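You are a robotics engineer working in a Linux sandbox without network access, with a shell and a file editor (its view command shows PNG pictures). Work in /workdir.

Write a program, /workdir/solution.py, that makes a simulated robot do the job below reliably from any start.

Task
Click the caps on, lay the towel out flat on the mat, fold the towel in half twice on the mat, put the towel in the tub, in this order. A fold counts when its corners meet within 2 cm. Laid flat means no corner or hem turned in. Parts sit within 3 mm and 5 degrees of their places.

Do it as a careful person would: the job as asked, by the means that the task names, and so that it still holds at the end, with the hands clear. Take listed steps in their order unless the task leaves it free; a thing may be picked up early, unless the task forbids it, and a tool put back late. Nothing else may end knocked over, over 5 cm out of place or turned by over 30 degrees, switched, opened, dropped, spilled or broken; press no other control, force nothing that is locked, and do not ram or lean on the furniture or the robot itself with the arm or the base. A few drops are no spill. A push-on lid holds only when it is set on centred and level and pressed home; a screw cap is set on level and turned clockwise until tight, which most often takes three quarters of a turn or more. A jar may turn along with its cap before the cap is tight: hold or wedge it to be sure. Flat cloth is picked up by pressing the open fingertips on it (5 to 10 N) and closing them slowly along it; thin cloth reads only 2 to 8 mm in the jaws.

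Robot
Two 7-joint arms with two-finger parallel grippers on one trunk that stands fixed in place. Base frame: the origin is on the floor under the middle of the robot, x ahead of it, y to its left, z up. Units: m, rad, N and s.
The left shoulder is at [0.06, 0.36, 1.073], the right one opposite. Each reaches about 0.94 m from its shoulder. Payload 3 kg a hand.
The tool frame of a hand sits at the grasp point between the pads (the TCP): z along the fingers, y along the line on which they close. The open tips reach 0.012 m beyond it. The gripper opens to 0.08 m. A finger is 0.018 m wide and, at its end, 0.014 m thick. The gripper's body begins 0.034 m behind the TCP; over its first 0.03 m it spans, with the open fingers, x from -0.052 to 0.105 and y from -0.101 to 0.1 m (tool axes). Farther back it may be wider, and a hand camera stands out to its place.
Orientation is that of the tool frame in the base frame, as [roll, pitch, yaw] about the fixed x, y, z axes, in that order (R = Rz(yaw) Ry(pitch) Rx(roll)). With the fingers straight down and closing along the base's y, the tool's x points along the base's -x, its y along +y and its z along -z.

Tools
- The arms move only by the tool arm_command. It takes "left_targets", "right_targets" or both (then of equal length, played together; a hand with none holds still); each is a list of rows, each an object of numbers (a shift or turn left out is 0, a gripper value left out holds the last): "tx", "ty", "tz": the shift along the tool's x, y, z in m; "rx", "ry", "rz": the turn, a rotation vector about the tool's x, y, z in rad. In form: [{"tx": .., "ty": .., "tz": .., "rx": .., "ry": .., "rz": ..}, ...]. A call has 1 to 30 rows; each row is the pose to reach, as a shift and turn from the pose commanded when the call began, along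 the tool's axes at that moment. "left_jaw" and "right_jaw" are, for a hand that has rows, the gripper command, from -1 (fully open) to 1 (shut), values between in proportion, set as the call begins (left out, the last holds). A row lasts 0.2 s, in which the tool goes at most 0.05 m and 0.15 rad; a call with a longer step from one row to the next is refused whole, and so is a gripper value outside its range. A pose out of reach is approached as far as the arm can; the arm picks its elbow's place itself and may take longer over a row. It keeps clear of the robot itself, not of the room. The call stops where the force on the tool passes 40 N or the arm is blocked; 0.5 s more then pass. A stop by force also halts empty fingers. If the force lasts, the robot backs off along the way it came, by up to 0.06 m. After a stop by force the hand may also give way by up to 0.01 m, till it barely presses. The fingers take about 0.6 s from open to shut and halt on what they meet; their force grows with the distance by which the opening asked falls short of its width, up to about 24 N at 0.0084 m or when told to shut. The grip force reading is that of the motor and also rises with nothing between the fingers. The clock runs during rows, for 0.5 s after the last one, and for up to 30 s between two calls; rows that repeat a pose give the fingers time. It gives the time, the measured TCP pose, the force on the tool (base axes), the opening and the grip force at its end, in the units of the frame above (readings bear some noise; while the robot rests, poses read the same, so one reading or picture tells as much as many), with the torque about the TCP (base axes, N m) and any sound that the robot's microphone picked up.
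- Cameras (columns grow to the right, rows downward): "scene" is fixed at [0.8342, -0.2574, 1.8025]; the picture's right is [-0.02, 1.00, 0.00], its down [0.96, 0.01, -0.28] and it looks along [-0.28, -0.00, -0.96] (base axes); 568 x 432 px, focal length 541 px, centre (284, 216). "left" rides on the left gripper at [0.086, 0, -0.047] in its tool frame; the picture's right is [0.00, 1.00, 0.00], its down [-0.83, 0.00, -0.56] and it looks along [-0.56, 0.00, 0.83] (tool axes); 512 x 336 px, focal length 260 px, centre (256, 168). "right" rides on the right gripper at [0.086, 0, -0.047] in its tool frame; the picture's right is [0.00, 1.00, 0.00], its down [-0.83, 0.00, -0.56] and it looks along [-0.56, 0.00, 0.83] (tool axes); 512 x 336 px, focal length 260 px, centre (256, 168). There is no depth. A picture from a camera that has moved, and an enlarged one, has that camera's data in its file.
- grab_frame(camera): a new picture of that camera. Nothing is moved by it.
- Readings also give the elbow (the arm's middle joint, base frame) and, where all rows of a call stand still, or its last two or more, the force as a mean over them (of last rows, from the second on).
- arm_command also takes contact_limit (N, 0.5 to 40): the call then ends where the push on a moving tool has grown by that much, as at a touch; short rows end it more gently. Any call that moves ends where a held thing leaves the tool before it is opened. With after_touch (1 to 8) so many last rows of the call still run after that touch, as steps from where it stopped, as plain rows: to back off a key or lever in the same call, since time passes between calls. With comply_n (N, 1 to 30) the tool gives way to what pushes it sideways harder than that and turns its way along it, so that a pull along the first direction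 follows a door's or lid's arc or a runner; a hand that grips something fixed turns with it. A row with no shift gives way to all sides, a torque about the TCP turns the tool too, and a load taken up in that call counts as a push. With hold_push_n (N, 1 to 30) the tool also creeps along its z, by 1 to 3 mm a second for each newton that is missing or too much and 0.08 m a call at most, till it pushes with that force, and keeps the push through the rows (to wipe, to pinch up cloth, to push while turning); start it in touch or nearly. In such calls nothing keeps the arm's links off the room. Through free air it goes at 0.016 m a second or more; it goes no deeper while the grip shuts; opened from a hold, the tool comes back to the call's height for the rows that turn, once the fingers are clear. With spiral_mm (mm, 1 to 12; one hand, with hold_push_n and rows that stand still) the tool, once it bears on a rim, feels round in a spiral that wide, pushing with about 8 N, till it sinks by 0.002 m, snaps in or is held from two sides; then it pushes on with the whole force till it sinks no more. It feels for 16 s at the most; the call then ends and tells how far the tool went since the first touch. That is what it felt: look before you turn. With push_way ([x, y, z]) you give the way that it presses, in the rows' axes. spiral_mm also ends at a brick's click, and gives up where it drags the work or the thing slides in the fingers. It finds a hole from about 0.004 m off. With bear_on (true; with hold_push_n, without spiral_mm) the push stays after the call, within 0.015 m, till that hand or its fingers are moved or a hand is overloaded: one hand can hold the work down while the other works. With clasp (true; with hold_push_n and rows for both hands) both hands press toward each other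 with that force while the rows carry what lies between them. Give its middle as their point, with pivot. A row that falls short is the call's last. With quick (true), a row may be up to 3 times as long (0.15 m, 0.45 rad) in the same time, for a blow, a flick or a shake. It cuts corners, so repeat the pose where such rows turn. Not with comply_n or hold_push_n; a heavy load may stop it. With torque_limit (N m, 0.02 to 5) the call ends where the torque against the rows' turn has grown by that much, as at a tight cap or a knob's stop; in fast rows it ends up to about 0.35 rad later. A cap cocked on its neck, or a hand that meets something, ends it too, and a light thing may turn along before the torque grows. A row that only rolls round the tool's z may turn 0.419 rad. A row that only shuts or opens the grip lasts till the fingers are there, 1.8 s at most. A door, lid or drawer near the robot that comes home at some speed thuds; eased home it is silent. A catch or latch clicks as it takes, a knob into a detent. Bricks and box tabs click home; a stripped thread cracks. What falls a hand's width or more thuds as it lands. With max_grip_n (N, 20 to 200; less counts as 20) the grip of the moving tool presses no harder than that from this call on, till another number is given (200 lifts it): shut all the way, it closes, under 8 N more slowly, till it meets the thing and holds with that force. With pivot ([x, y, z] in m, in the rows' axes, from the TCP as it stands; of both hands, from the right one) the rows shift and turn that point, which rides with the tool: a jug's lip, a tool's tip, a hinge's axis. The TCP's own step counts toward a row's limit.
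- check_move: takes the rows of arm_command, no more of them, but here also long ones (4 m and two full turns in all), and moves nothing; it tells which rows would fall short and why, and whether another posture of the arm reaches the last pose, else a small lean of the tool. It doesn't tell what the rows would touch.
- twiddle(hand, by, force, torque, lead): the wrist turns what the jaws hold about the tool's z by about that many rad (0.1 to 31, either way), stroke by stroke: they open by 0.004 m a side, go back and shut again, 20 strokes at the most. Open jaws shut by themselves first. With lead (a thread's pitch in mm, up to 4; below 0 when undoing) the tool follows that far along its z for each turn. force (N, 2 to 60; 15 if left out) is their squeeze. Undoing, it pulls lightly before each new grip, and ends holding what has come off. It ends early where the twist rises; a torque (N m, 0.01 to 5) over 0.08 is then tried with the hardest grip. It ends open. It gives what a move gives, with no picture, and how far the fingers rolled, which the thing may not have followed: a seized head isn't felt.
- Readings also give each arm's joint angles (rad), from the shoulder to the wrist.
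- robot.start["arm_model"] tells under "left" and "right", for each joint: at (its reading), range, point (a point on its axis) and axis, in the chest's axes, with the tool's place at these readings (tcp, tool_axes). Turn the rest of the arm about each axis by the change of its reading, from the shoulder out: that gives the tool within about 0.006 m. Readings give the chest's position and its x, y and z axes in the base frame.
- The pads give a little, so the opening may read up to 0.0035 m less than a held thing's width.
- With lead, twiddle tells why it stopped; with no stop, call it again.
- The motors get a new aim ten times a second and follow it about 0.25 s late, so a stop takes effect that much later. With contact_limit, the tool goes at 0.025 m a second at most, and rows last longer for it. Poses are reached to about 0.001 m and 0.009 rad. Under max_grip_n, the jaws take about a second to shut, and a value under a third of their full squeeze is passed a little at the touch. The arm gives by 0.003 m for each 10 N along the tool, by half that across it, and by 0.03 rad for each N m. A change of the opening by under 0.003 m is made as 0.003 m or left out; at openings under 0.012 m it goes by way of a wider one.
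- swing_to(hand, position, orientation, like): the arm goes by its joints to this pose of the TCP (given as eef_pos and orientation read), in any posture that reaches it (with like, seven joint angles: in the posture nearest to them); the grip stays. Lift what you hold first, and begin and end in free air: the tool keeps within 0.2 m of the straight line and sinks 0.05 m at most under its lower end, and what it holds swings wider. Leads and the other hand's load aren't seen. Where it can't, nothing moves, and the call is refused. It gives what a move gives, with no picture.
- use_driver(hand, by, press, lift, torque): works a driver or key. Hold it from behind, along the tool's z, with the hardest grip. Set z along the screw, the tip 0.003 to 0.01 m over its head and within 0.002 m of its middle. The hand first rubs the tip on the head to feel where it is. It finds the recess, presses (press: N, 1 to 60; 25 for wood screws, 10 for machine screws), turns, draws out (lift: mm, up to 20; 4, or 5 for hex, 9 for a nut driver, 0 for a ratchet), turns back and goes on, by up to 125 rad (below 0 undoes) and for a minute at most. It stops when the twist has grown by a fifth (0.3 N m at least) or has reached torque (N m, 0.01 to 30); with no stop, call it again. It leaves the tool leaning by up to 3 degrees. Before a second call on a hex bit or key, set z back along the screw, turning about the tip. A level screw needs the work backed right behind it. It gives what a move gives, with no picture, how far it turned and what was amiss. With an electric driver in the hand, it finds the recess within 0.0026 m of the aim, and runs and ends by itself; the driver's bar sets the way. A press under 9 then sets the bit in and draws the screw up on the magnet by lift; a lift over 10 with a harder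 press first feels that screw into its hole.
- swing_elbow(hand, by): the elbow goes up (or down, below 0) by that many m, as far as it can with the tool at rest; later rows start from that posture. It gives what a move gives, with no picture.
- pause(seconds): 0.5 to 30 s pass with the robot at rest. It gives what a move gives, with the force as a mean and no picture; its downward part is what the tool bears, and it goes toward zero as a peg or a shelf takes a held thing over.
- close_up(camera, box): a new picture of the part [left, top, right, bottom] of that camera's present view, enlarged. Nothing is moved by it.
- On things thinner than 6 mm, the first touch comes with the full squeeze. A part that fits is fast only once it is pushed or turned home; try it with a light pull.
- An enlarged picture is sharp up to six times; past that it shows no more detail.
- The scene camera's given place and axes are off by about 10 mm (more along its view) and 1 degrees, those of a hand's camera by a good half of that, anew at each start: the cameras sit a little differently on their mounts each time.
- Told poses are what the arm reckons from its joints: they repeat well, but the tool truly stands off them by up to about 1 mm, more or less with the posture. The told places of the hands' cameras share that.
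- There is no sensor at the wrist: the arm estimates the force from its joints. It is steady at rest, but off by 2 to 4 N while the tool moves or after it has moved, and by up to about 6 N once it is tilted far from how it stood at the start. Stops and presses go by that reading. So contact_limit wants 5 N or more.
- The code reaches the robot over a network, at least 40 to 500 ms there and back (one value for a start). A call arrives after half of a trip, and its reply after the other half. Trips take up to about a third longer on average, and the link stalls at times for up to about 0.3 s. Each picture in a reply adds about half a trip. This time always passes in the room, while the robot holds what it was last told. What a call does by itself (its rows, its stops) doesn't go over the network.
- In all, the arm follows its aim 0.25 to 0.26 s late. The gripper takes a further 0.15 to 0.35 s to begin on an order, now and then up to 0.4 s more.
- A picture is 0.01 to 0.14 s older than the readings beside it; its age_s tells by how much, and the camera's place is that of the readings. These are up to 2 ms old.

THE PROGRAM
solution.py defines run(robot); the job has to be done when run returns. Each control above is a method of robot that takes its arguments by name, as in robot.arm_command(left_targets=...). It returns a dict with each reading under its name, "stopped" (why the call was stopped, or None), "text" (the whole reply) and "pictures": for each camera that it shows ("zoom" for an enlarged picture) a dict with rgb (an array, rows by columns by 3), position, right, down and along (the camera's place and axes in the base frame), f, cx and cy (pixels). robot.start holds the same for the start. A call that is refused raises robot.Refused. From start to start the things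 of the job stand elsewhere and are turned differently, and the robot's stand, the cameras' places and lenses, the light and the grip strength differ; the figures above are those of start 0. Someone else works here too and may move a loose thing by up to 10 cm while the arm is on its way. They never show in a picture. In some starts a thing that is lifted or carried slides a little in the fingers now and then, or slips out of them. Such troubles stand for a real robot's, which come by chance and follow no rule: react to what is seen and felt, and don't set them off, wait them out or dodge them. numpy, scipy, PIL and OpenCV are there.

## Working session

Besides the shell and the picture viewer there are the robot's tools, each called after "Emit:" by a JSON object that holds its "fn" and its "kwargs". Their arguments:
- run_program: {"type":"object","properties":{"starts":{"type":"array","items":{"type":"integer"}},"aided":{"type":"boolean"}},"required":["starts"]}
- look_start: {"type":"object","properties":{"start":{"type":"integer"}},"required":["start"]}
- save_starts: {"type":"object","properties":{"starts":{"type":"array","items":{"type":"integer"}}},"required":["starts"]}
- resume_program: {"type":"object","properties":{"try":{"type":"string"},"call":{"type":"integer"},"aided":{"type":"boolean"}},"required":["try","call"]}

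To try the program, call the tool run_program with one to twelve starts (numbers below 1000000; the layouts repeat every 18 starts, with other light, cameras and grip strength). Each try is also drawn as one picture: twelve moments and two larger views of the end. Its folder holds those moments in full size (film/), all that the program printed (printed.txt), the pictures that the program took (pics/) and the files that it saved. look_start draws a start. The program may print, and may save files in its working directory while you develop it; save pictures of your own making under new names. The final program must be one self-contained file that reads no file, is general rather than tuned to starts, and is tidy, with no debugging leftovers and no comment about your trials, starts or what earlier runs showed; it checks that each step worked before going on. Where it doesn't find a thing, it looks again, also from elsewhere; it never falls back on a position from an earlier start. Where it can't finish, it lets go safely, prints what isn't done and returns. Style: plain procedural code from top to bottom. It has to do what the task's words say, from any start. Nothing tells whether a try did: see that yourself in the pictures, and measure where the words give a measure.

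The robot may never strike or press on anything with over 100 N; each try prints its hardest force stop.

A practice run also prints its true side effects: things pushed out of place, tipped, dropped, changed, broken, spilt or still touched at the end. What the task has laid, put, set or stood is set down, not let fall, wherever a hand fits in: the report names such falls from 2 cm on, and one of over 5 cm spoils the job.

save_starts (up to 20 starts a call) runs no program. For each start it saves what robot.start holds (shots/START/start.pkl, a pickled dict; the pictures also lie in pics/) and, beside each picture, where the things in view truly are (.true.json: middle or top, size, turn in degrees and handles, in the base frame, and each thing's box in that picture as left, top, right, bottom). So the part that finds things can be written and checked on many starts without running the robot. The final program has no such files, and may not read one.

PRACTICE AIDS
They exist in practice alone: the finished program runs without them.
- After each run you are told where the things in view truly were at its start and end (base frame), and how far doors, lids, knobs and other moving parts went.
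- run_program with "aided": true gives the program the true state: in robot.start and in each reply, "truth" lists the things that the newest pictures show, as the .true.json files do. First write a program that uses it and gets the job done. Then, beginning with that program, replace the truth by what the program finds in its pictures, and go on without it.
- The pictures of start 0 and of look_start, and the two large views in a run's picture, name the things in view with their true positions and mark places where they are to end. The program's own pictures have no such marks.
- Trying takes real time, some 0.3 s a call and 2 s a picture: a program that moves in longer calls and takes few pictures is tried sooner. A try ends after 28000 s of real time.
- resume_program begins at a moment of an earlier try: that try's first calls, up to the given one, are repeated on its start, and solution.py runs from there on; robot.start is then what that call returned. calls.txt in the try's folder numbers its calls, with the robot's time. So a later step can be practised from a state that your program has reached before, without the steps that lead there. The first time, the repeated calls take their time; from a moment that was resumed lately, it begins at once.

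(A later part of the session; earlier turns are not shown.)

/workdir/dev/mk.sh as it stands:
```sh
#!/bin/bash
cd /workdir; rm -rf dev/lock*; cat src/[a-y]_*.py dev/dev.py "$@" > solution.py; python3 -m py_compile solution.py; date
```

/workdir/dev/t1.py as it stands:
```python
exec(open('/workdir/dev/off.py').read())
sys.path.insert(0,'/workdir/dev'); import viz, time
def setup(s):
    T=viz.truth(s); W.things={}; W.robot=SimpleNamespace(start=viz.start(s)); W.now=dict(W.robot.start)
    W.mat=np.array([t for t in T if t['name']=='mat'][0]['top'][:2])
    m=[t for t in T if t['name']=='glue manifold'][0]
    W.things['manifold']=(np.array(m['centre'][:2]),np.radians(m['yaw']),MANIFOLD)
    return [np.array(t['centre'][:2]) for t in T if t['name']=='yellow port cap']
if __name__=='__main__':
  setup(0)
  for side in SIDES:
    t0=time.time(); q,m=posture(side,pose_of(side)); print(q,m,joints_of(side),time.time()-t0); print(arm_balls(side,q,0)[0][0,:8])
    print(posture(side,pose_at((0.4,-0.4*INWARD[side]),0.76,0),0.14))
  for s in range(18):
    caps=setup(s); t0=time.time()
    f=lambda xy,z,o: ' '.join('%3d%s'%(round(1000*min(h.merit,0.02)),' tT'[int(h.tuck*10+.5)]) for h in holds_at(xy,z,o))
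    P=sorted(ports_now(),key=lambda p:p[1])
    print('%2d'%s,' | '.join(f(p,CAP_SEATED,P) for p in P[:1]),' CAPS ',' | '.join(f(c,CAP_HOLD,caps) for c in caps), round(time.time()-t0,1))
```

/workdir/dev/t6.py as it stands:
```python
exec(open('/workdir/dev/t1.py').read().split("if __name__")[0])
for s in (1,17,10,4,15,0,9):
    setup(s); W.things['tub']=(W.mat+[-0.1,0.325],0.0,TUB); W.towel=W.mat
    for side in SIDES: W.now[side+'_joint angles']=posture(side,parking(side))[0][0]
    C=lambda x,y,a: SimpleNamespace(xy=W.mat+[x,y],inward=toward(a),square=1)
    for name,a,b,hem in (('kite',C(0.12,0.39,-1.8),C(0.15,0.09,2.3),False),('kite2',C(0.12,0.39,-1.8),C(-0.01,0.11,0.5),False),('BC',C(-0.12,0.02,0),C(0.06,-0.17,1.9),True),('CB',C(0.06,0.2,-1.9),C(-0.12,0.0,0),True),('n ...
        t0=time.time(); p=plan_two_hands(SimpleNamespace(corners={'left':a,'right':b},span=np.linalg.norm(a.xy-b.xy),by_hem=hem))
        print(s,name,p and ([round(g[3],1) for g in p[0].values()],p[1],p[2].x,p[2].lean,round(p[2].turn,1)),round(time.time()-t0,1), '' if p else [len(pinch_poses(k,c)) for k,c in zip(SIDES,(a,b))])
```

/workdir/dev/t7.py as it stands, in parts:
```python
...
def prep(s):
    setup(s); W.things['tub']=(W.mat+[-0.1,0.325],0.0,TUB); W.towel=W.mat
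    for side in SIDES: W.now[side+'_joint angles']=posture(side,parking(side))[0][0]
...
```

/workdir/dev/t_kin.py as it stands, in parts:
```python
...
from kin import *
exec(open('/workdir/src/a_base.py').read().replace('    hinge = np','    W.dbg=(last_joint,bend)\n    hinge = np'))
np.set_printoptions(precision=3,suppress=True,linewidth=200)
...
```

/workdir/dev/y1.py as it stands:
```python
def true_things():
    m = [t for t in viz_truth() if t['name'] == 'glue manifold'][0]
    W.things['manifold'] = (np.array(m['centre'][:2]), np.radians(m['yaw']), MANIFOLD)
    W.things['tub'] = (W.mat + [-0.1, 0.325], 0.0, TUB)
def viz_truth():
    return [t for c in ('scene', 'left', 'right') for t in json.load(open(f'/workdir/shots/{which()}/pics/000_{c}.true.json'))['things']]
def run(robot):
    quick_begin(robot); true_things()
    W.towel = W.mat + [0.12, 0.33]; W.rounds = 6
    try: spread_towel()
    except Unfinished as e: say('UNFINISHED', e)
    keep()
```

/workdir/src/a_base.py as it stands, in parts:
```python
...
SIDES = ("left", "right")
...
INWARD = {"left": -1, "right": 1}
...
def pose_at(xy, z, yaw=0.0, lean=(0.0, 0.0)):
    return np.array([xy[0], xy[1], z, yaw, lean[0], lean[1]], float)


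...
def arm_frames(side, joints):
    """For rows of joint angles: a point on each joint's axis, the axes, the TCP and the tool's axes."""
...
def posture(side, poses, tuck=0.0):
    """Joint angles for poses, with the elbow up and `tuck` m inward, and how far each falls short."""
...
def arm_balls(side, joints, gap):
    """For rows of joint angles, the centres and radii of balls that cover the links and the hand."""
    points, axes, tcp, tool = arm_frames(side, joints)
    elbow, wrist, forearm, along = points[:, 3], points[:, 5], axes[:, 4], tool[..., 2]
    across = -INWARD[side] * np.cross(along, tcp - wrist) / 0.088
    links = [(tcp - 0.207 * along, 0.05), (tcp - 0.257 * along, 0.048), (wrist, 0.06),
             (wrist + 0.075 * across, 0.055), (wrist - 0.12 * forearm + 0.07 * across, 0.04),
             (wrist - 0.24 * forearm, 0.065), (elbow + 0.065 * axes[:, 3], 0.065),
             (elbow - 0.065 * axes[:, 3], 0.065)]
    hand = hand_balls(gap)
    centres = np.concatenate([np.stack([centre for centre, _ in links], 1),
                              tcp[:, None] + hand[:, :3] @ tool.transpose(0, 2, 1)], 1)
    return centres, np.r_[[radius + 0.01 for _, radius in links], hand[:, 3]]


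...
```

```bash
cd /workdir && python3 - <<'EOF'
import re
s=open('src/a_base.py').read()
s=s.replace("elbow, wrist, forearm, along = points[:, 3], points[:, 5], axes[:, 4], tool[..., 2]","elbow, wrist, forearm, along = points[:, 3], points[:, 5], INWARD[side] * axes[:, 4], tool[..., 2]")
open('src/a_base.py','w').write(s)
EOF
cat > dev/t8.py <<'EOF'
exec(open('/workdir/dev/t7.py').read().split("if __name__=='__main__':\n  for s")[0])
prep(0)
for side in SIDES:
    p=pose_at((0.6,-0.36*INWARD[side]),0.76,0); q,m=posture(side,p); print(side,q.round(2)); print(arm_balls(side,q,0)[0][0,:8].round(3)); 
    pts,ax,tcp,tool=arm_frames(side,q); print(pts[0].round(3)); print(ax[0].round(2))
EOF
python3 dev/t8.py; timeout 500 python3 dev/t6.py
```

```text
left [[-0.    0.56  0.    2.22 -0.    0.36  0.  ]]
[[0.6   0.36  0.967]
 [0.6   0.36  1.017]
 [0.512 0.36  0.967]
 [0.512 0.285 0.967]
 [0.469 0.29  1.079]
 [0.427 0.36  1.191]
 [0.298 0.425 1.296]
 [0.298 0.295 1.296]]
[[0.06  0.36  1.073]
 [0.06  0.36  1.073]
 [0.228 0.36  1.34 ]
 [0.298 0.36  1.296]
 [0.512 0.36  0.967]
 [0.512 0.36  0.967]
 [0.6   0.36  0.86 ]]
[[ 0.    0.   -1.  ]
 [-0.    1.    0.  ]
 [-0.53 -0.   -0.85]
 [ 0.    1.   -0.  ]
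 [-0.36  0.    0.93]
 [ 0.    1.    0.  ]
 [-0.    0.    1.  ]]
right [[-0.    0.56 -0.    2.22  0.    0.36 -0.  ]]
[[ 0.6   -0.36   0.967]
 [ 0.6   -0.36   1.017]
 [ 0.512 -0.36   0.967]
 [ 0.512 -0.285  0.967]
 [ 0.469 -0.29   1.079]
 [ 0.427 -0.36   1.191]
 [ 0.298 -0.295  1.296]
 [ 0.298 -0.425  1.296]]
[[ 0.06  -0.36   1.073]
 [ 0.06  -0.36   1.073]
 [ 0.228 -0.36   1.34 ]
 [ 0.298 -0.36   1.296]
 [ 0.512 -0.36   0.967]
 [ 0.512 -0.36   0.967]
 [ 0.6   -0.36   0.86 ]]
[[ 0.    0.    1.  ]
 [-0.    1.    0.  ]
 [ 0.53 -0.    0.85]
 [ 0.    1.   -0.  ]
 [ 0.36 -0.   -0.93]
 [-0.    1.   -0.  ]
 [ 0.    0.   -1.  ]]
1 kite ([np.float64(-0.2), np.float64(0.7)], 0.0, (-0.19, 0.1), 0.0, 0.8) 0.3 
1 kite2 ([np.float64(-0.2), np.float64(-1.1)], 0.0, (-0.19, 0.1), 0.45, 0.8) 0.8 
1 BC ([np.float64(1.2), np.float64(1.0)], 0.0, (-0.19, 0.125), 0.0, 0.8) 0.4 
1 CB ([np.float64(-0.3), np.float64(1.6)], 0.0, (-0.19, 0.125), 0.45, 0.8) 0.8 
1 near ([np.float64(0.8), np.float64(-0.8)], 0.0, (-0.19, 0.125), 0.0, 0.8) 0.3 
1 far ([np.float64(-0.8), np.float64(0.4)], 0.0, (-0.19, 0.125), 0.0, 0.8) 0.3 
17 kite ([np.float64(-0.2), np.float64(0.7)], 0.0, (-0.19, 0.1), 0.0, 0.8) 0.3 
17 kite2 ([np.float64(-0.2), np.float64(-1.1)], 0.0, (-0.19, 0.1), 0.0, 0.8) 0.3 
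17 BC ([np.float64(1.2), np.float64(0.7)], 0.0, (-0.19, 0.125), 0.0, 0.8) 0.6 
17 CB ([np.float64(-0.3), np.float64(1.6)], 0.0, (-0.19, 0.125), 0.0, 0.8) 0.3 
17 near ([np.float64(0.8), np.float64(-0.8)], 0.0, (-0.19, 0.125), 0.45, 0.8) 0.8 
17 far ([np.float64(-0.8), np.float64(0.8)], 0.0, (-0.19, 0.125), 0.0, 0.8) 0.3 
10 kite ([np.float64(-0.2), np.float64(0.7)], 0.0, (-0.19, 0.1), 0.0, 0.8) 0.3 
10 kite2 ([np.float64(-0.2), np.float64(-1.1)], 0.0, (0.13, -0.14), 0.0, 0.8) 2.5 
10 BC None 20.2 [9, 5]
10 CB ([np.float64(0.0), np.float64(1.6)], 0.0, (0.14, -0.13), 0.0, 0.8) 2.2 
10 near ([np.float64(0.8), np.float64(-0.8)], 0.0, (0.14, -0.13), 0.0, 0.8) 2.1 
10 far None 0.0 [0, 6]
4 kite ([np.float64(-0.2), np.float64(0.7)], 0.0, (-0.19, 0.1), 0.0, 0.8) 0.3 
4 kite2 ([np.float64(-0.2), np.float64(-1.1)], 0.0, (-0.19, 0.1), 0.0, 0.8) 0.3 
4 BC ([np.float64(-1.6), np.float64(0.3)], 0.0, (-0.19, 0.125), 0.45, 0.8) 0.7 
4 CB ([np.float64(-0.3), np.float64(-1.6)], 0.0, (0.14, -0.13), 0.0, 0.8) 2.0 
4 near ([np.float64(1.1), np.float64(-0.8)], 0.0, (0.14, -0.13), 0.0, 0.8) 2.2 
4 far ([np.float64(-0.8), np.float64(0.8)], 0.0, (-0.19, 0.125), 0.0, 0.8) 0.3 
15 kite ([np.float64(-0.2), np.float64(0.7)], 0.0, (-0.19, 0.1), 0.0, 0.8) 0.3 
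15 kite2 ([np.float64(-0.2), np.float64(-1.1)], 0.0, (-0.19, 0.1), 0.0, 0.8) 0.3 
15 BC ([np.float64(1.2), np.float64(0.3)], 0.0, (0.14, -0.13), 0.0, 0.8) 6.1 
15 CB ([np.float64(-0.3), np.float64(1.6)], 0.0, (0.14, -0.13), 0.0, 0.8) 2.2 
15 near ([np.float64(1.1), np.float64(-0.8)], 0.0, (0.14, -0.13), 0.0, 0.8) 2.3 
15 far ([np.float64(-0.8), np.float64(0.8)], 0.0, (-0.19, 0.125), 0.0, 0.8) 0.3 
0 kite ([np.float64(-0.2), np.float64(0.7)], 0.0, (-0.19, 0.1), 0.0, 0.8) 0.3 
0 kite2 ([np.float64(-0.2), np.float64(-1.1)], 0.0, (-0.19, 0.1), 0.45, 0.8) 0.9 
0 BC ([np.float64(1.2), np.float64(0.3)], 0.0, (0.14, -0.13), 0.0, 0.8) 2.8 
0 CB ([np.float64(0.0), np.float64(1.6)], 0.0, (0.14, -0.13), 0.0, 0.8) 2.2 
0 near ([np.float64(0.8), np.float64(-0.8)], 0.0, (0.14, -0.13), 0.0, 0.8) 2.3 
0 far ([np.float64(-0.8), np.float64(0.8)], 0.0, (-0.19, 0.125), 0.0, 0.8) 0.3 
9 kite ([np.float64(-0.2), np.float64(0.7)], 0.0, (-0.19, 0.1), 0.0, 0.8) 0.3 
9 kite2 ([np.float64(-0.2), np.float64(-1.1)], 0.0, (-0.19, 0.1), 0.0, 0.8) 0.3 
9 BC ([np.float64(1.2), np.float64(0.3)], 0.0, (-0.19, 0.125), 0.45, 0.8) 1.1 
9 CB ([np.float64(-0.3), np.float64(-1.6)], 0.0, (-0.19, 0.125), 0.0, 0.8) 0.3 
9 near ([np.float64(0.8), np.float64(-0.8)], 0.0, (-0.19, 0.125), 0.0, 0.8) 0.3 
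9 far ([np.float64(-0.8), np.float64(0.8)], 0.0, (-0.19, 0.125), 0.0, 0.8) 0.3 
```

```bash
cd /workdir && dev/mk.sh dev/y1.py
```

```text
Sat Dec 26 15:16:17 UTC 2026
```

Emit:
{"fn": "run_program", "kwargs": {"starts": [0,1,2,10,13,15], "aided": true}}

```text
start 0: the program ran to its end; ended at 227 s after 147 calls; force stops 0; side effects: none; picture: runs/019_start0/film.png
truly, at the start (base frame, m): glue manifold middle [0.608, -0.524, 0.763], turned 174.0 degrees; yellow port cap middle [0.719, -0.497, 0.749], turned -79.0 degrees; yellow port cap middle [0.585, -0.6, 0.749], turned -129.0 degrees; yellow port cap middle [0.468, -0.465, 0.749], turned 120.0 degrees; yellow port cap middle [0.453, -0.558, 0.749], turned -37.0 degrees; towel middle [0.77, 0.027, 0.756], its own corners [[0.745, 0.028, 0.741], [0.714, -0.04, 0.756], [0.729, 0.003, 0.777], [0.832, 0.138, 0.741]], 28% lying open; mat top [0.64, -0.255, 0.741], turned -90.0 degrees; tub middle [0.54, 0.07, 0.765], turned -90.0 degrees; burnt screen middle [0.89, -0.095, 0.765], turned -90.0 degrees; new screen middle [0.875, -0.155, 0.765], turned -90.0 degrees; screen retainer middle [0.92, -0.035, 0.745], turned -90.0 degrees
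truly, at the end (base frame, m): glue manifold middle [0.608, -0.524, 0.763], turned 174.0 degrees; yellow port cap middle [0.719, -0.497, 0.749], turned -79.0 degrees; yellow port cap middle [0.585, -0.6, 0.749], turned -129.0 degrees; yellow port cap middle [0.468, -0.465, 0.749], turned 120.0 degrees; yellow port cap middle [0.453, -0.558, 0.749], turned -37.0 degrees; towel middle [0.667, -0.255, 0.743], its own corners [[0.769, -0.107, 0.745], [0.748, -0.383, 0.744], [0.532, -0.406, 0.742], [0.543, -0.131, 0.754]], 86% lying open; mat top [0.64, -0.255, 0.741], turned -90.0 degrees; tub top [0.54, 0.07, 0.744], turned -90.0 degrees; tub middle [0.54, 0.07, 0.765], turned -90.0 degrees; filter bell middle [0.885, -0.395, 0.777], turned -90.0 degrees; glue filter base middle [0.895, -0.27, 0.803], turned -90.0 degrees; scrap tray middle [0.82, -0.525, 0.755], turned -90.0 degrees; new screen middle [0.875, -0.155, 0.765], turned -90.0 degrees; black thumb nut middle [0.915, -0.46, 0.749], turned -90.0 degrees

start 1: the program ran to its end; ended at 297 s after 176 calls; force stops 0; side effects: none; picture: runs/019_start1/film.png
truly, at the start (base frame, m): glue manifold middle [0.603, -0.413, 0.763], turned -91.0 degrees; yellow port cap middle [0.523, -0.399, 0.749], turned -16.0 degrees; yellow port cap middle [0.415, -0.439, 0.749], turned 48.0 degrees; yellow port cap middle [0.362, -0.449, 0.749], turned -148.0 degrees; yellow port cap middle [0.371, -0.409, 0.749], turned 178.0 degrees; towel middle [0.683, 0.158, 0.756], its own corners [[0.659, 0.152, 0.741], [0.666, 0.093, 0.78], [0.669, 0.089, 0.774], [0.68, 0.276, 0.741]], 28% lying open; mat top [0.54, -0.155, 0.741], turned -90.0 degrees; tub top [0.44, 0.17, 0.744], turned -90.0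 degrees; tub middle [0.44, 0.17, 0.765], turned -90.0 degrees; scrap tray middle [0.72, -0.425, 0.755], turned -90.0 degrees; filter bell middle [0.785, -0.295, 0.777], turned -90.0 degrees; black thumb nut middle [0.815, -0.36, 0.749], turned -90.0 degrees; rubber stamp middle [0.49, 0.455, 0.918], turned -90.0 degrees; burnt screen middle [0.79, 0.005, 0.765], turned -90.0 degrees; new screen middle [0.775, -0.055, 0.765], turned -90.0 degrees; test record slip middle [0.375, 0.44, 0.881], its own corners [[0.325, 0.474, 0.88], [0.325, 0.406, 0.881], [0.425, 0.406, 0.88], [0.425, 0.474, 0.88]], 100% lying open
truly, at the end (base frame, m): glue manifold middle [0.603, -0.413, 0.763], turned -91.0 degrees; yellow port cap middle [0.523, -0.399, 0.749], turned -16.0 degrees; yellow port cap middle [0.415, -0.439, 0.749], turned 48.0 degrees; yellow port cap middle [0.371, -0.409, 0.749], turned 178.0 degrees; towel middle [0.606, -0.159, 0.746], its own corners [[0.448, -0.067, 0.742], [0.684, -0.022, 0.742], [0.596, -0.246, 0.743], [0.526, -0.32, 0.759]], 70% lying open; mat top [0.54, -0.155, 0.741], turned -90.0 degrees; tub top [0.44, 0.17, 0.744], turned -90.0 degrees; test record slip middle [0.375, 0.44, 0.881], its own corners [[0.325, 0.474, 0.88], [0.325, 0.406, 0.881], [0.425, 0.406, 0.88], [0.425, 0.474, 0.88]], 100% lying open; rubber stamp middle [0.49, 0.455, 0.918], turned -90.0 degrees; tub middle [0.44, 0.17, 0.765], turned -90.0 degrees; filter bell middle [0.785, -0.295, 0.777], turned -90.0 degrees; glue filter base middle [0.795, -0.17, 0.803], turned -90.0 degrees; scrap tray middle [0.72, -0.425, 0.755], turned -90.0 degrees; new screen middle [0.775, -0.055, 0.765], turned -90.0 degrees; black thumb nut middle [0.815, -0.36, 0.749], turned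 -90.0 degrees; burnt screen middle [0.79, 0.005, 0.765], turned -90.0 degrees

start 2: the program ran to its end; ended at 274 s after 154 calls; force stops 0; side effects: none; picture: runs/019_start2/film.png
truly, at the start (base frame, m): glue manifold middle [0.472, -0.353, 0.764], turned -76.0 degrees; yellow port cap middle [0.345, -0.493, 0.749], turned -166.0 degrees; yellow port cap middle [0.463, -0.461, 0.749], turned 159.0 degrees; yellow port cap middle [0.516, -0.494, 0.749], turned -116.0 degrees; yellow port cap middle [0.598, -0.404, 0.749], turned 155.0 degrees; towel middle [0.661, 0.234, 0.758], its own corners [[0.644, 0.229, 0.741], [0.655, 0.162, 0.757], [0.633, 0.174, 0.763], [0.666, 0.358, 0.741]], 26% lying open; mat top [0.54, -0.155, 0.741], turned -90.0 degrees; tub top [0.44, 0.17, 0.744], turned -90.0 degrees; tub middle [0.44, 0.17, 0.765], turned -90.0 degrees; scrap tray middle [0.72, -0.425, 0.755], turned -90.0 degrees; filter bell middle [0.785, -0.295, 0.777], turned -90.0 degrees
truly, at the end (base frame, m): glue manifold middle [0.472, -0.353, 0.764], turned -76.0 degrees; yellow port cap middle [0.463, -0.461, 0.749], turned 159.0 degrees; yellow port cap middle [0.516, -0.494, 0.749], turned -116.0 degrees; yellow port cap middle [0.598, -0.404, 0.749], turned 155.0 degrees; towel middle [0.562, -0.14, 0.744], its own corners [[0.711, -0.26, 0.756], [0.452, -0.279, 0.742], [0.407, -0.005, 0.742], [0.656, -0.033, 0.753]], 92% lying open; mat top [0.54, -0.155, 0.741], turned -90.0 degrees; tub top [0.44, 0.17, 0.744], turned -90.0 degrees; test record slip middle [0.375, 0.44, 0.881], its own corners [[0.325, 0.474, 0.88], [0.325, 0.406, 0.881], [0.425, 0.406, 0.88], [0.425, 0.474, 0.88]], 100% lying open; tub middle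 [0.44, 0.17, 0.765], turned -90.0 degrees; filter bell middle [0.785, -0.295, 0.777], turned -90.0 degrees; glue filter base middle [0.795, -0.17, 0.803], turned -90.0 degrees; new screen middle [0.775, -0.055, 0.765], turned -90.0 degrees; scrap tray middle [0.72, -0.425, 0.755], turned -90.0 degrees; black thumb nut middle [0.815, -0.36, 0.749], turned -90.0 degrees; burnt screen middle [0.79, 0.005, 0.765], turned -90.0 degrees

start 10: the program ran to its end; ended at 339 s after 190 calls; force stops 0; side effects: none; picture: runs/019_start10/film.png
truly, at the start (base frame, m): glue manifold middle [0.615, -0.501, 0.764], turned -143.0 degrees; yellow port cap middle [0.693, -0.644, 0.749], turned -116.0 degrees; yellow port cap middle [0.513, -0.521, 0.749], turned -1.0 degrees; yellow port cap middle [0.472, -0.533, 0.749], turned -5.0 degrees; yellow port cap middle [0.595, -0.611, 0.749], turned 43.0 degrees; towel middle [0.743, -0.022, 0.755], its own corners [[0.722, -0.019, 0.741], [0.71, -0.094, 0.744], [0.711, -0.079, 0.749], [0.802, 0.087, 0.741]], 29% lying open; mat top [0.64, -0.305, 0.741], turned -90.0 degrees; tub top [0.54, 0.02, 0.744], turned -90.0 degrees; tub middle [0.54, 0.02, 0.765], turned -90.0 degrees; test record slip middle [0.475, 0.29, 0.881], its own corners [[0.425, 0.324, 0.88], [0.425, 0.256, 0.881], [0.525, 0.256, 0.88], [0.525, 0.324, 0.88]], 100% lying open
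truly, at the end (base frame, m): glue manifold middle [0.615, -0.501, 0.764], turned -143.0 degrees; yellow port cap middle [0.693, -0.644, 0.749], turned -116.0 degrees; yellow port cap middle [0.513, -0.521, 0.749], turned -1.0 degrees; yellow port cap middle [0.472, -0.533, 0.749], turned -5.0 degrees; yellow port cap middle [0.595, -0.611, 0.749], turned 43.0 degrees; towel middle [0.646, -0.302, 0.742], its own corners [[0.795, -0.168, 0.754], [0.775, -0.438, 0.742], [0.498, -0.445, 0.742], [0.504, -0.154, 0.743]], 99% lying open; mat top [0.64, -0.305, 0.741], turned -90.0 degrees; tub top [0.54, 0.02, 0.744], turned -90.0 degrees; test record slip middle [0.475, 0.29, 0.881], its own corners [[0.425, 0.324, 0.88], [0.425, 0.256, 0.881], [0.525, 0.256, 0.88], [0.525, 0.324, 0.88]], 100% lying open; tub middle [0.54, 0.02, 0.765], turned -90.0 degrees; filter bell middle [0.885, -0.445, 0.777], turned -90.0 degrees; glue filter base middle [0.895, -0.32, 0.803], turned -90.0 degrees; scrap tray middle [0.82, -0.575, 0.755], turned -90.0 degrees; new screen middle [0.875, -0.205, 0.765], turned -90.0 degrees; black thumb nut middle [0.915, -0.51, 0.749], turned -90.0 degrees

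start 13: the program ran to its end; ended at 333 s after 175 calls; force stops 1, the hardest at 40 N; side effects: none; picture: runs/019_start13/film.png
truly, at the start (base frame, m): glue manifold middle [0.59, -0.35, 0.764], turned -138.0 degrees; yellow port cap middle [0.32, -0.457, 0.749], turned -133.0 degrees; yellow port cap middle [0.409, -0.379, 0.749], turned -95.0 degrees; yellow port cap middle [0.572, -0.497, 0.749], turned -169.0 degrees; yellow port cap middle [0.487, -0.389, 0.749], turned -4.0 degrees; towel middle [0.668, 0.179, 0.756], its own corners [[0.645, 0.176, 0.741], [0.628, 0.117, 0.767], [0.646, 0.11, 0.758], [0.714, 0.3, 0.741]], 31% lying open; mat top [0.54, -0.155, 0.741], turned -90.0 degrees; tub top [0.44, 0.17, 0.744], turned -90.0 degrees; burnt screen middle [0.79, 0.005, 0.765], turned -90.0 degrees; new screen middle [0.775, -0.055, 0.765], turned -90.0 degrees; scrap tray middle [0.72, -0.425, 0.755], turned -90.0 degrees; tub middle [0.44, 0.17, 0.765], turned -90.0 degrees; screen retainer middle [0.82, 0.065, 0.745], turned -90.0 degrees; glue filter base middle [0.795, -0.17, 0.803], turned -90.0 degrees; filter bell middle [0.785, -0.295, 0.777], turned -90.0 degrees
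truly, at the end (base frame, m): glue manifold middle [0.59, -0.35, 0.764], turned -138.0 degrees; yellow port cap middle [0.32, -0.457, 0.749], turned -133.0 degrees; yellow port cap middle [0.409, -0.379, 0.749], turned -95.0 degrees; yellow port cap middle [0.572, -0.497, 0.749], turned -169.0 degrees; yellow port cap middle [0.487, -0.389, 0.749], turned -4.0 degrees; towel middle [0.548, -0.096, 0.742], its own corners [[0.434, 0.069, 0.741], [0.372, -0.209, 0.745], [0.656, -0.264, 0.755], [0.689, -0.002, 0.742]], 99% lying open; mat top [0.54, -0.155, 0.741], turned -90.0 degrees; tub top [0.44, 0.17, 0.744], turned -90.0 degrees; test record slip middle [0.375, 0.44, 0.881], its own corners [[0.325, 0.474, 0.88], [0.325, 0.406, 0.881], [0.425, 0.406, 0.88], [0.425, 0.474, 0.88]], 100% lying open; rubber stamp middle [0.49, 0.455, 0.918], turned -90.0 degrees; tub middle [0.44, 0.17, 0.765], turned -90.0 degrees; new screen middle [0.775, -0.055, 0.765], turned -90.0 degrees; burnt screen middle [0.79, 0.005, 0.765], turned -90.0 degrees; glue filter base middle [0.795, -0.17, 0.803], turned -90.0 degrees; press lever middle [0.788, 0.49, 1.164], turned to -0.0 degrees (shut 0.0, open 105.0)
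truly, parts that move: press lever turns from 0 (shut) to 105 (open) degrees: -0 at the start, -0 to -0 on the way, -0 at the end

start 15: the program ran to its end; ended at 368 s after 186 calls; force stops 0; side effects: none; picture: runs/019_start15/film.png
truly, at the start (base frame, m): glue manifold middle [0.549, -0.657, 0.763], turned 98.0 degrees; yellow port cap middle [0.64, -0.639, 0.749], turned -30.0 degrees; yellow port cap middle [0.411, -0.626, 0.749], turned -138.0 degrees; yellow port cap middle [0.359, -0.708, 0.749], turned -63.0 degrees; yellow port cap middle [0.471, -0.627, 0.749], turned 5.0 degrees; towel middle [0.711, -0.031, 0.755], its own corners [[0.69, -0.037, 0.741], [0.692, -0.111, 0.743], [0.672, -0.082, 0.761], [0.751, 0.063, 0.741]], 28% lying open; mat top [0.54, -0.355, 0.741], turned -90.0 degrees; tub top [0.44, -0.03, 0.744], turned -90.0 degrees; rubber stamp middle [0.49, 0.255, 0.918], turned -90.0 degrees; tub middle [0.44, -0.03, 0.765], turned -90.0 degrees; test record slip middle [0.375, 0.24, 0.881], its own corners [[0.325, 0.274, 0.88], [0.325, 0.206, 0.881], [0.425, 0.206, 0.88], [0.425, 0.274, 0.88]], 100% lying open; stem guide block middle [0.59, 0.335, 0.895], turned -96.0 degrees; scrap tray middle [0.72, -0.625, 0.755], turned -90.0 degrees; filter bell middle [0.785, -0.495, 0.777], turned -90.0 degrees; burnt screen middle [0.79, -0.195, 0.765], turned -90.0 degrees; screen retainer middle [0.82, -0.135, 0.745], turned -90.0 degrees
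truly, at the end (base frame, m): glue manifold middle [0.549, -0.657, 0.763], turned 98.0 degrees; yellow port cap middle [0.64, -0.639, 0.749], turned -30.0 degrees; yellow port cap middle [0.411, -0.626, 0.749], turned -138.0 degrees; yellow port cap middle [0.359, -0.708, 0.749], turned -63.0 degrees; yellow port cap middle [0.471, -0.627, 0.749], turned 5.0 degrees; towel middle [0.555, -0.35, 0.743], its own corners [[0.4, -0.22, 0.742], [0.432, -0.495, 0.751], [0.665, -0.482, 0.744], [0.676, -0.226, 0.742]], 89% lying open; mat top [0.54, -0.355, 0.741], turned -90.0 degrees; tub top [0.44, -0.03, 0.744], turned -90.0 degrees; rubber stamp middle [0.49, 0.255, 0.918], turned -90.0 degrees; test record slip middle [0.375, 0.24, 0.881], its own corners [[0.325, 0.274, 0.88], [0.325, 0.206, 0.881], [0.425, 0.206, 0.88], [0.425, 0.274, 0.88]], 100% lying open; test record slip middle [0.379, 0.312, 0.881], its own corners [[0.329, 0.346, 0.88], [0.329, 0.278, 0.88], [0.429, 0.278, 0.88], [0.429, 0.346, 0.88]], 100% lying open; stem guide block middle [0.59, 0.335, 0.895], turned -96.0 degrees; tub middle [0.44, -0.03, 0.765], turned -90.0 degrees; new screen middle [0.775, -0.255, 0.765], turned -90.0 degrees; burnt screen middle [0.79, -0.195, 0.765], turned -90.0 degrees; glue filter base middle [0.795, -0.37, 0.803], turned -90.0 degrees
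```

```bash
cd /workdir; for s in 0 1 2; do echo == $s; cut -c1-210 runs/019_start$s/notes.txt; done; cat dev/mont.py
```

```text
== 0
[7 6s] SEEN 0.270 [0.128 0.186 0.134 0.187] [0.026 0.019 0.009 0.018] (189,388:74) (57,228:0) (94,338:0) (238,281:0) (107,202:0)
[7 6s] true  (105,282,1) (74,214,16) (89,257,37) (192,392,1) open 0.28
[14 18s] pinch [-0.     0.003] 0.0 left [ 0.188  0.373  0.755 -0.157  0.201 -0.037] F [-0.6, -0.2, 7.1] gap 0.0024 
[27 42s] SEEN 0.455 [0.354 0.173 0.304 0.138] [0.075 0.048 0.038 0.037] (29,66:0) (135,129:0) (74,72:0) (-22,163:1) (143,385:1)
[27 42s] true  (26,169,3) (38,57,2) (132,125,13) (123,398,1) open 0.46
[27 42s] pair 0.190 0.256 False (0.0, namespace(x=(-0.19, 0.1), y=0.03, lean=0.0, turn=0.7853981633974483))
[35 59s] pinch [-0.021  0.012] 0.0 left [ 0.113  0.384  0.754 -0.719  0.007 -0.007] F [0.6, -1.4, 7.0] gap 0.0024 
[43 72s] pinch [0.011 0.013] 0.0 right [0.136 0.156 0.759 0.993 0.216 0.34 ] F [-4.5, 0.8, 7.0] gap 0.0044 
[47 80s] true hang 0.260 (26,181,67) (-17,-86,40) (0,-124,332) (-1,154,317) open 0.1
[47 80s] lay 0.002 {'x': [-0.19, 0.1], 'y': 0.03, 'lean': 0.0, 'turn': 0.785}
[60 102s] SEEN 1.012 [0.291 0.293 0.291 0.294] [0.001 0.002 0.017 0.004] (-166,-101:86) (125,-118:83) (-144,188:72) (149,143:0)
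[60 102s] true  (-145,191,1) (-171,-103,2) (123,-120,9) (126,156,2) open 0.99
[67 112s] rubbed right [ 0.136  0.16   0.756 -0.866 -0.001 -0.001] F [-2.5, -3.2, 4.5] gap 0.0007 
[69 113s] true  (-138,196,1) (-164,-97,2) (125,-116,9) (125,155,2) open 1.0
[79 126s] SEEN 1.010 [0.29  0.288 0.296 0.295] [0.001 0.002 0.02  0.003] (-160,-94:89) (126,-114:71) (-137,193:74) (128,179:0)
[79 126s] true  (-138,196,1) (-164,-97,2) (125,-116,9) (125,155,2) open 1.0
[86 136s] rubbed right [ 0.145  0.17   0.755 -0.863 -0.001 -0.001] F [-0.3, -2.0, 4.7] gap 0.0003 
[88 137s] true  (-138,196,1) (-164,-97,2) (125,-116,9) (124,154,2) open 1.0
[95 146s] SEEN 1.010 [0.29  0.288 0.296 0.295] [0.001 0.002 0.022 0.004] (-160,-94:85) (129,-111:64) (-137,192:64) (125,181:0) (152,141:0)
[95 146s] true  (-138,196,1) (-164,-97,2) (125,-116,9) (124,154,2) open 1.0
[102 157s] rubbed right [ 0.145  0.17   0.754 -0.864 -0.001 -0.001] F [1.2, 0.1, -0.4] gap 0.0 
[104 158s] true  (-138,196,1) (-164,-97,2) (125,-116,9) (124,156,2) open 1.0
[114 169s] SEEN 1.006 [0.289 0.288 0.296 0.295] [0.001 0.002 0.021 0.003] (-160,-94:90) (127,-112:77) (-136,194:78) (126,180:0) (151,143:0)
[114 169s] true  (-138,196,1) (-164,-97,2) (125,-116,9) (124,156,2) open 1.0
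[114 169s] pair 0.531 0.291 True (0.0, namespace(x=(-0.19, 0.125), y=0.01, lean=0.0, turn=0.7853981633974483))
[122 184s] pinch [-0.001  0.001] 0.0 left [-0.125  0.183  0.756 -1.73   0.035  0.194] F [2.9, 0.1, 5.2] gap 0.0024 
[130 197s] pinch [-0.003 -0.002] 0.0 right [-0.149 -0.086  0.755 -0.857  0.005  0.   ] F [4.4, 0.7, 5.2] gap 0.0024 
[134 202s] true hang 0.263 (-2,152,314) (-1,-121,317) (30,-153,69) (4,121,69) open 0.11
[134 202s] lay 0.002 {'x': [-0.19, 0.125], 'y': 0.01, 'lean': 0.0, 'turn': 0.785}
[147 226s] UNFINISHED the towel does not lie flat
== 1
[7 8s] SEEN 0.272 [0.174 0.141 0.177 0.15 ] [0.02  0.018 0.037 0.009] (162,223:0) (140,427:80) (96,242:0) (90,354:0) (74,275:0) (234,354:0) (217,393:0) (64,317:0)
[7 8s] true  (119,307,1) (126,248,40) (129,244,34) (140,431,1) open 0.28
[14 20s] pinch [-0.001  0.002] 0.0 left [0.147 0.415 0.754 0.344 0.001 0.004] F [-2.0, -0.7, 6.4] gap 0.0025 
[27 43s] SEEN 0.537 [0.344 0.229 0.384 0.12 ] [0.025 0.103 0.027 0.023] (128,114:7) (2,33:83) (54,70:0) (-64,169:0) (-24,214:0)
[27 43s] true  (53,181,4) (3,29,2) (72,132,9) (124,393,1) open 0.53
[35 58s] pinch [ 0.001 -0.002] 0.0 left [ 0.007  0.048  0.755 -0.133  0.004  0.001] F [-0.9, 1.8, 7.8] gap 0.0025 
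[48 80s] SEEN 0.538 [0.379 0.17  0.311 0.182] [0.027 0.016 0.032 0.078] (-28,203:0) (-9,36:30) (134,387:2) (49,342:0) (-26,123:0) (137,95:0) (94,386:0)
[48 80s] true  (-37,203,27) (123,382,16) (46,176,2) (-11,38,16) open 0.54
[48 80s] pair 0.198 0.292 False (0.0, namespace(x=(-0.19, 0.1), y=0.03, lean=0.0, turn=0.7853981633974483))
[56 95s] pinch [ 0.003 -0.002] 0.0 left [ 0.13   0.371  0.754 -0.522  0.002 -0.   ] F [-1.2, -0.4, 6.5] gap 0.0029 
[77 120s] SEEN 0.548 [0.342 0.167 0.318 0.152] [0.025 0.033 0.034 0.03 ] (-18,200:0) (-18,139:0) (-6,55:7) (142,108:0) (133,379:0) (159,352:0)
[77 120s] true  (-28,194,26) (120,381,20) (51,186,2) (-8,56,18) open 0.55
[77 120s] pair 0.187 0.245 False (0.0, namespace(x=(-0.19, 0.1), y=0.03, lean=0.45, turn=0.7853981633974483))
[85 136s] pinch [0. 0.] 0.0 left [ 0.146  0.344  0.754 -1.067  0.009  0.001] F [-2.3, 0.0, 7.3] gap 0.0025 
[93 149s] pinch [0.007 0.014] 0.0 right [0.136 0.132 0.757 0.975 0.113 0.164] F [-0.7, 1.0, 7.6] gap 0.0029 
[97 156s] true hang 0.264 (7,64,78) (10,202,310) (-1,-41,246) (-8,-167,179) open 0.11
[97 156s] lay 0.002 {'x': [-0.19, 0.1], 'y': 0.03, 'lean': 0.45, 'turn': 0.785}
[110 177s] SEEN 0.694 [0.228 0.241 0.313 0.256] [0.019 0.074 0.015 0.009] (97,182:0) (121,122:0) (-134,65:0) (118,-109:2) (104,168:0) (134,100:0)
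[110 177s] true  (-136,64,6) (95,191,6) (36,-41,2) (-50,-123,19) open 0.68
[110 177s] pair 0.200 0.211 False (0.0, namespace(x=(-0.19, 0.1), y=0.03, lean=0.45, turn=0.0))
[118 200s] pinch [0. 0.] 0.0 left [ 0.118  0.094  0.757 -1.247  0.127 -0.383] F [-9.7, 3.3, 9.5] gap 0.0025 
[126 213s] pinch [-0.     0.001] 0.0 right [ 0.106 -0.097  0.757 -1.856  0.055  0.194] F [-1.4, 2.8, 6.5] gap 0.0025 
[130 220s] true hang 0.215 (10,100,76) (26,192,281) (32,-12,254) (10,-106,170) open 0.14
[130 220s] lay 0.002 {'x': [-0.19, 0.1], 'y': 0.03, 'lean': 0.45, 'turn': 0.0}
[143 242s] SEEN 0.690 [0.254 0.215 0.29  0.283] [0.035 0.041 0.04  0.005] (-129,101:0) (135,-56:0) (79,-82:0) (136,85:0) (120,206:1)
[143 242s] true  (-133,98,5) (110,207,1) (41,-12,3) (-23,-93,20) open 0.66
[143 242s] pair 0.207 0.263 True (0.0, namespace(x=(-0.19, 0.125), y=0.01, lean=0.0, turn=0.7853981633974483))
[151 256s] pinch [-0.011  0.001] 0.0 left [ 0.099  0.194  0.754 -0.707 -0.003  0.   ] F [-4.0, -1.0, 8.4] gap 0.0025 
[159 270s] pinch [-0.001  0.012] 0.0 right [ 0.121 -0.037  0.756  1.014  0.003  0.008] F [2.4, 0.1, 8.2] gap 0.0031 
[163 275s] true hang 0.250 (-24,94,111) (5,133,309) (5,-101,237) (-6,-169,184) open 0.14
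[163 275s] lay 0.002 {'x': [-0.19, 0.125], 'y': 0.01, 'lean': 0.0, 'turn': 0.785}
[176 297s] UNFINISHED the towel does not lie flat
== 2
[7 6s] SEEN 0.271 [0.194 0.15  0.179 0.126] [0.039 0.013 0.008 0.018] (126,509:76) (146,300:0) (81,315:0) (50,419:4) (220,453:3) (59,352:0)
[7 6s] true  (104,385,1) (115,318,17) (93,330,23) (126,514,1) open 0.26
[17 20s] SEEN 0.271 [0.194 0.15  0.179 0.128] [0.039 0.013 0.008 0.019] (127,510:75) (146,300:0) (84,313:0) (48,417:12) (220,451:1) (59,352:0)
[17 20s] true  (104,385,1) (115,318,17) (93,330,23) (126,514,1) open 0.26
[25 34s] pinch [0.005 0.016] 0.0 left [ 0.068  0.426  0.758  1.086 -0.188 -0.356] F [0.4, -3.2, 7.6] gap 0.0029 
[39 63s] SEEN 0.272 [0.272 0.09  0.273 0.103] [0.018 0.035 0.022 0.025] (18,131:7) (39,359:27) (111,404:1) (139,379:0) (84,166:0)
[39 63s] true  (87,333,1) (25,196,9) (25,137,2) (83,225,3) open 0.28
[46 74s] pinch [-0.002  0.001] 0.0 left [ 0.054  0.356  0.758  0.618 -0.484 -0.353] F [1.5, -2.6, 5.4] gap 0.0027 
[60 103s] SEEN 0.333 [0.32  0.135 0.18  0.184] [0.032 0.043 0.025 0.024] (35,128:0) (-13,149:22) (128,396:0) (163,390:0) (104,149:0) (153,192:0)
[60 103s] true  (147,352,1) (99,265,1) (12,133,9) (108,186,2) open 0.35
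[67 114s] pinch [-0.    -0.018] 0.0 left [ 0.003  0.138  0.757 -1.144 -0.077  0.178] F [1.4, -1.1, 6.4] gap 0.0 
[75 126s] pinch [-0.017 -0.003] 0.005 left [-0.01   0.154  0.758 -1.145 -0.081  0.176] F [2.4, -0.3, 7.6] gap 0.0029 
[89 153s] SEEN 0.345 [0.28  0.128 0.275 0.117] [0.027 0.018 0.054 0.017] (7,146:0) (166,263:0) (58,130:0) (134,413:12) (118,159:0)
[89 153s] true  (57,130,7) (6,144,2) (149,308,10) (167,263,5) open 0.35
[89 153s] pair 0.152 0.296 False (0.0, namespace(x=(-0.19, 0.1), y=0.03, lean=0.45, turn=0.7853981633974483))
[96 165s] pinch [ 0.009 -0.021] 0.0 left [ 0.137  0.378  0.755 -0.409 -0.001 -0.001] F [-1.4, -1.2, 7.7] gap 0.0027 
[104 177s] pinch [-0.     0.009] 0.0 right [ 0.019  0.168  0.756 -0.697 -0.148  0.133] F [1.7, 0.9, 7.5] gap 0.0021 
[108 185s] true hang 0.283 (24,-24,96) (-11,-105,316) (34,163,281) (15,226,225) open 0.18
[108 185s] lay 0.002 {'x': [-0.19, 0.1], 'y': 0.03, 'lean': 0.45, 'turn': 0.785}
[121 209s] SEEN 0.703 [0.3   0.278 0.312 0.123] [0.02  0.024 0.001 0.007] (161,166:17) (18,229:69) (-111,-26:3) (105,-121:8)
[121 209s] true  (-113,-26,2) (100,-93,18) (62,160,2) (19,234,1) open 0.67
[121 209s] pair 0.341 0.288 True (0.0, namespace(x=(-0.19, 0.125), y=0.01, lean=0.45, turn=0.7853981633974483))
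[129 224s] pinch [0.001 0.001] 0.0 left [ 0.024  0.214  0.756 -0.123 -0.191  0.02 ] F [0.2, -2.3, 6.7] gap 0.0023 
[131 225s] POSTURE [ 0.45  0.07  0.    2.65 -0.    0.42  1.64] [ 0.34  0.07  0.11  2.65 -0.02  0.42  1.66]
[137 237s] pinch [-0.011  0.025] 0.0 right [-0.106  0.005  0.754 -1.198 -0.001  0.004] F [-1.1, 1.8, 10.6] gap 0.0025 
[141 244s] true hang 0.255 (-2,-107,333) (10,-101,68) (9,176,62) (-13,139,298) open 0.09
[141 244s] lay 0.002 {'x': [-0.19, 0.125], 'y': 0.01, 'lean': 0.0, 'turn': 0.785}
[145 257s] tight way -0.003149419797060255
[154 274s] UNFINISHED the towel does not lie flat
import sys, glob
from PIL import Image, ImageDraw
def mont(files,out,cols=3,scale=1.0):
    ims=[Image.open(f).convert('RGB') for f in files]
    if scale > 10:   # fit every picture into a cell this wide
        w=int(scale); h=int(scale*0.655); ims=[i.resize((int(i.width*min(w/i.width,h/i.height)),int(i.height*min(w/i.width,h/i.height))),Image.LANCZOS) for i in ims]
    else:
        w=int(max(i.width for i in ims)*scale); h=int(max(i.height for i in ims)*scale); ims=[i.resize((int(i.width*scale),int(i.height*scale)),Image.LANCZOS) for i in ims]
    rows=(len(ims)+cols-1)//cols
    M=Image.new('RGB',(w*cols,h*rows))
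    for k,(i,f) in enumerate(zip(ims,files)):
        d=ImageDraw.Draw(i); t='/'.join(f.split('/')[-3:]).replace('pics/','').replace('runs/','').replace('_start','/').replace('.jpg','')
        d.rectangle([0,0,6*len(t)+4,12],fill=(0,0,0)); d.text((2,0),t,fill=(255,255,0))
        M.paste(i,(w*(k%cols),h*(k//cols)))
    M.save(out)
if __name__=='__main__':
    cols=int(sys.argv[1]); scale=float(sys.argv[2])
    mont(sys.argv[3:],'/workdir/pics/m.png',cols,scale)
```

```bash
cd /workdir && ls runs/019_start0 runs/019_start1 runs/019_start2 | tr '\n' ' '; python3 dev/mont.py 4 430 runs/019_start0/s*.jpg runs/019_start1/s*.jpg
```

```text
runs/019_start0: calls.txt film film.png log.jsonl notes.txt pics printed.txt s01_one.jpg s02_two.jpg s03_flat.jpg s04_before.jpg s05_after.jpg s06_flat.jpg s07_before.jpg s08_after.jpg s09_flat.jpg s10_before.jpg s11_after.jpg s12_two.jpg s13_last.jpg solution.py state.pkl  runs/019_start1: calls.txt film film.png log.jsonl notes.txt pics printed.txt s01_one.jpg s02_one.jpg s03_two.jpg s04_two.jpg s05_two.jpg s06_two.jpg s07_last.jpg solution.py state.pkl  runs/019_start2: calls.txt film film.png log.jsonl notes.txt pics printed.txt s01_one.jpg s02_one.jpg s03_one.jpg s04_one.jpg s05_two.jpg s06_two.jpg s07_last.jpg solution.py state.pkl 
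```

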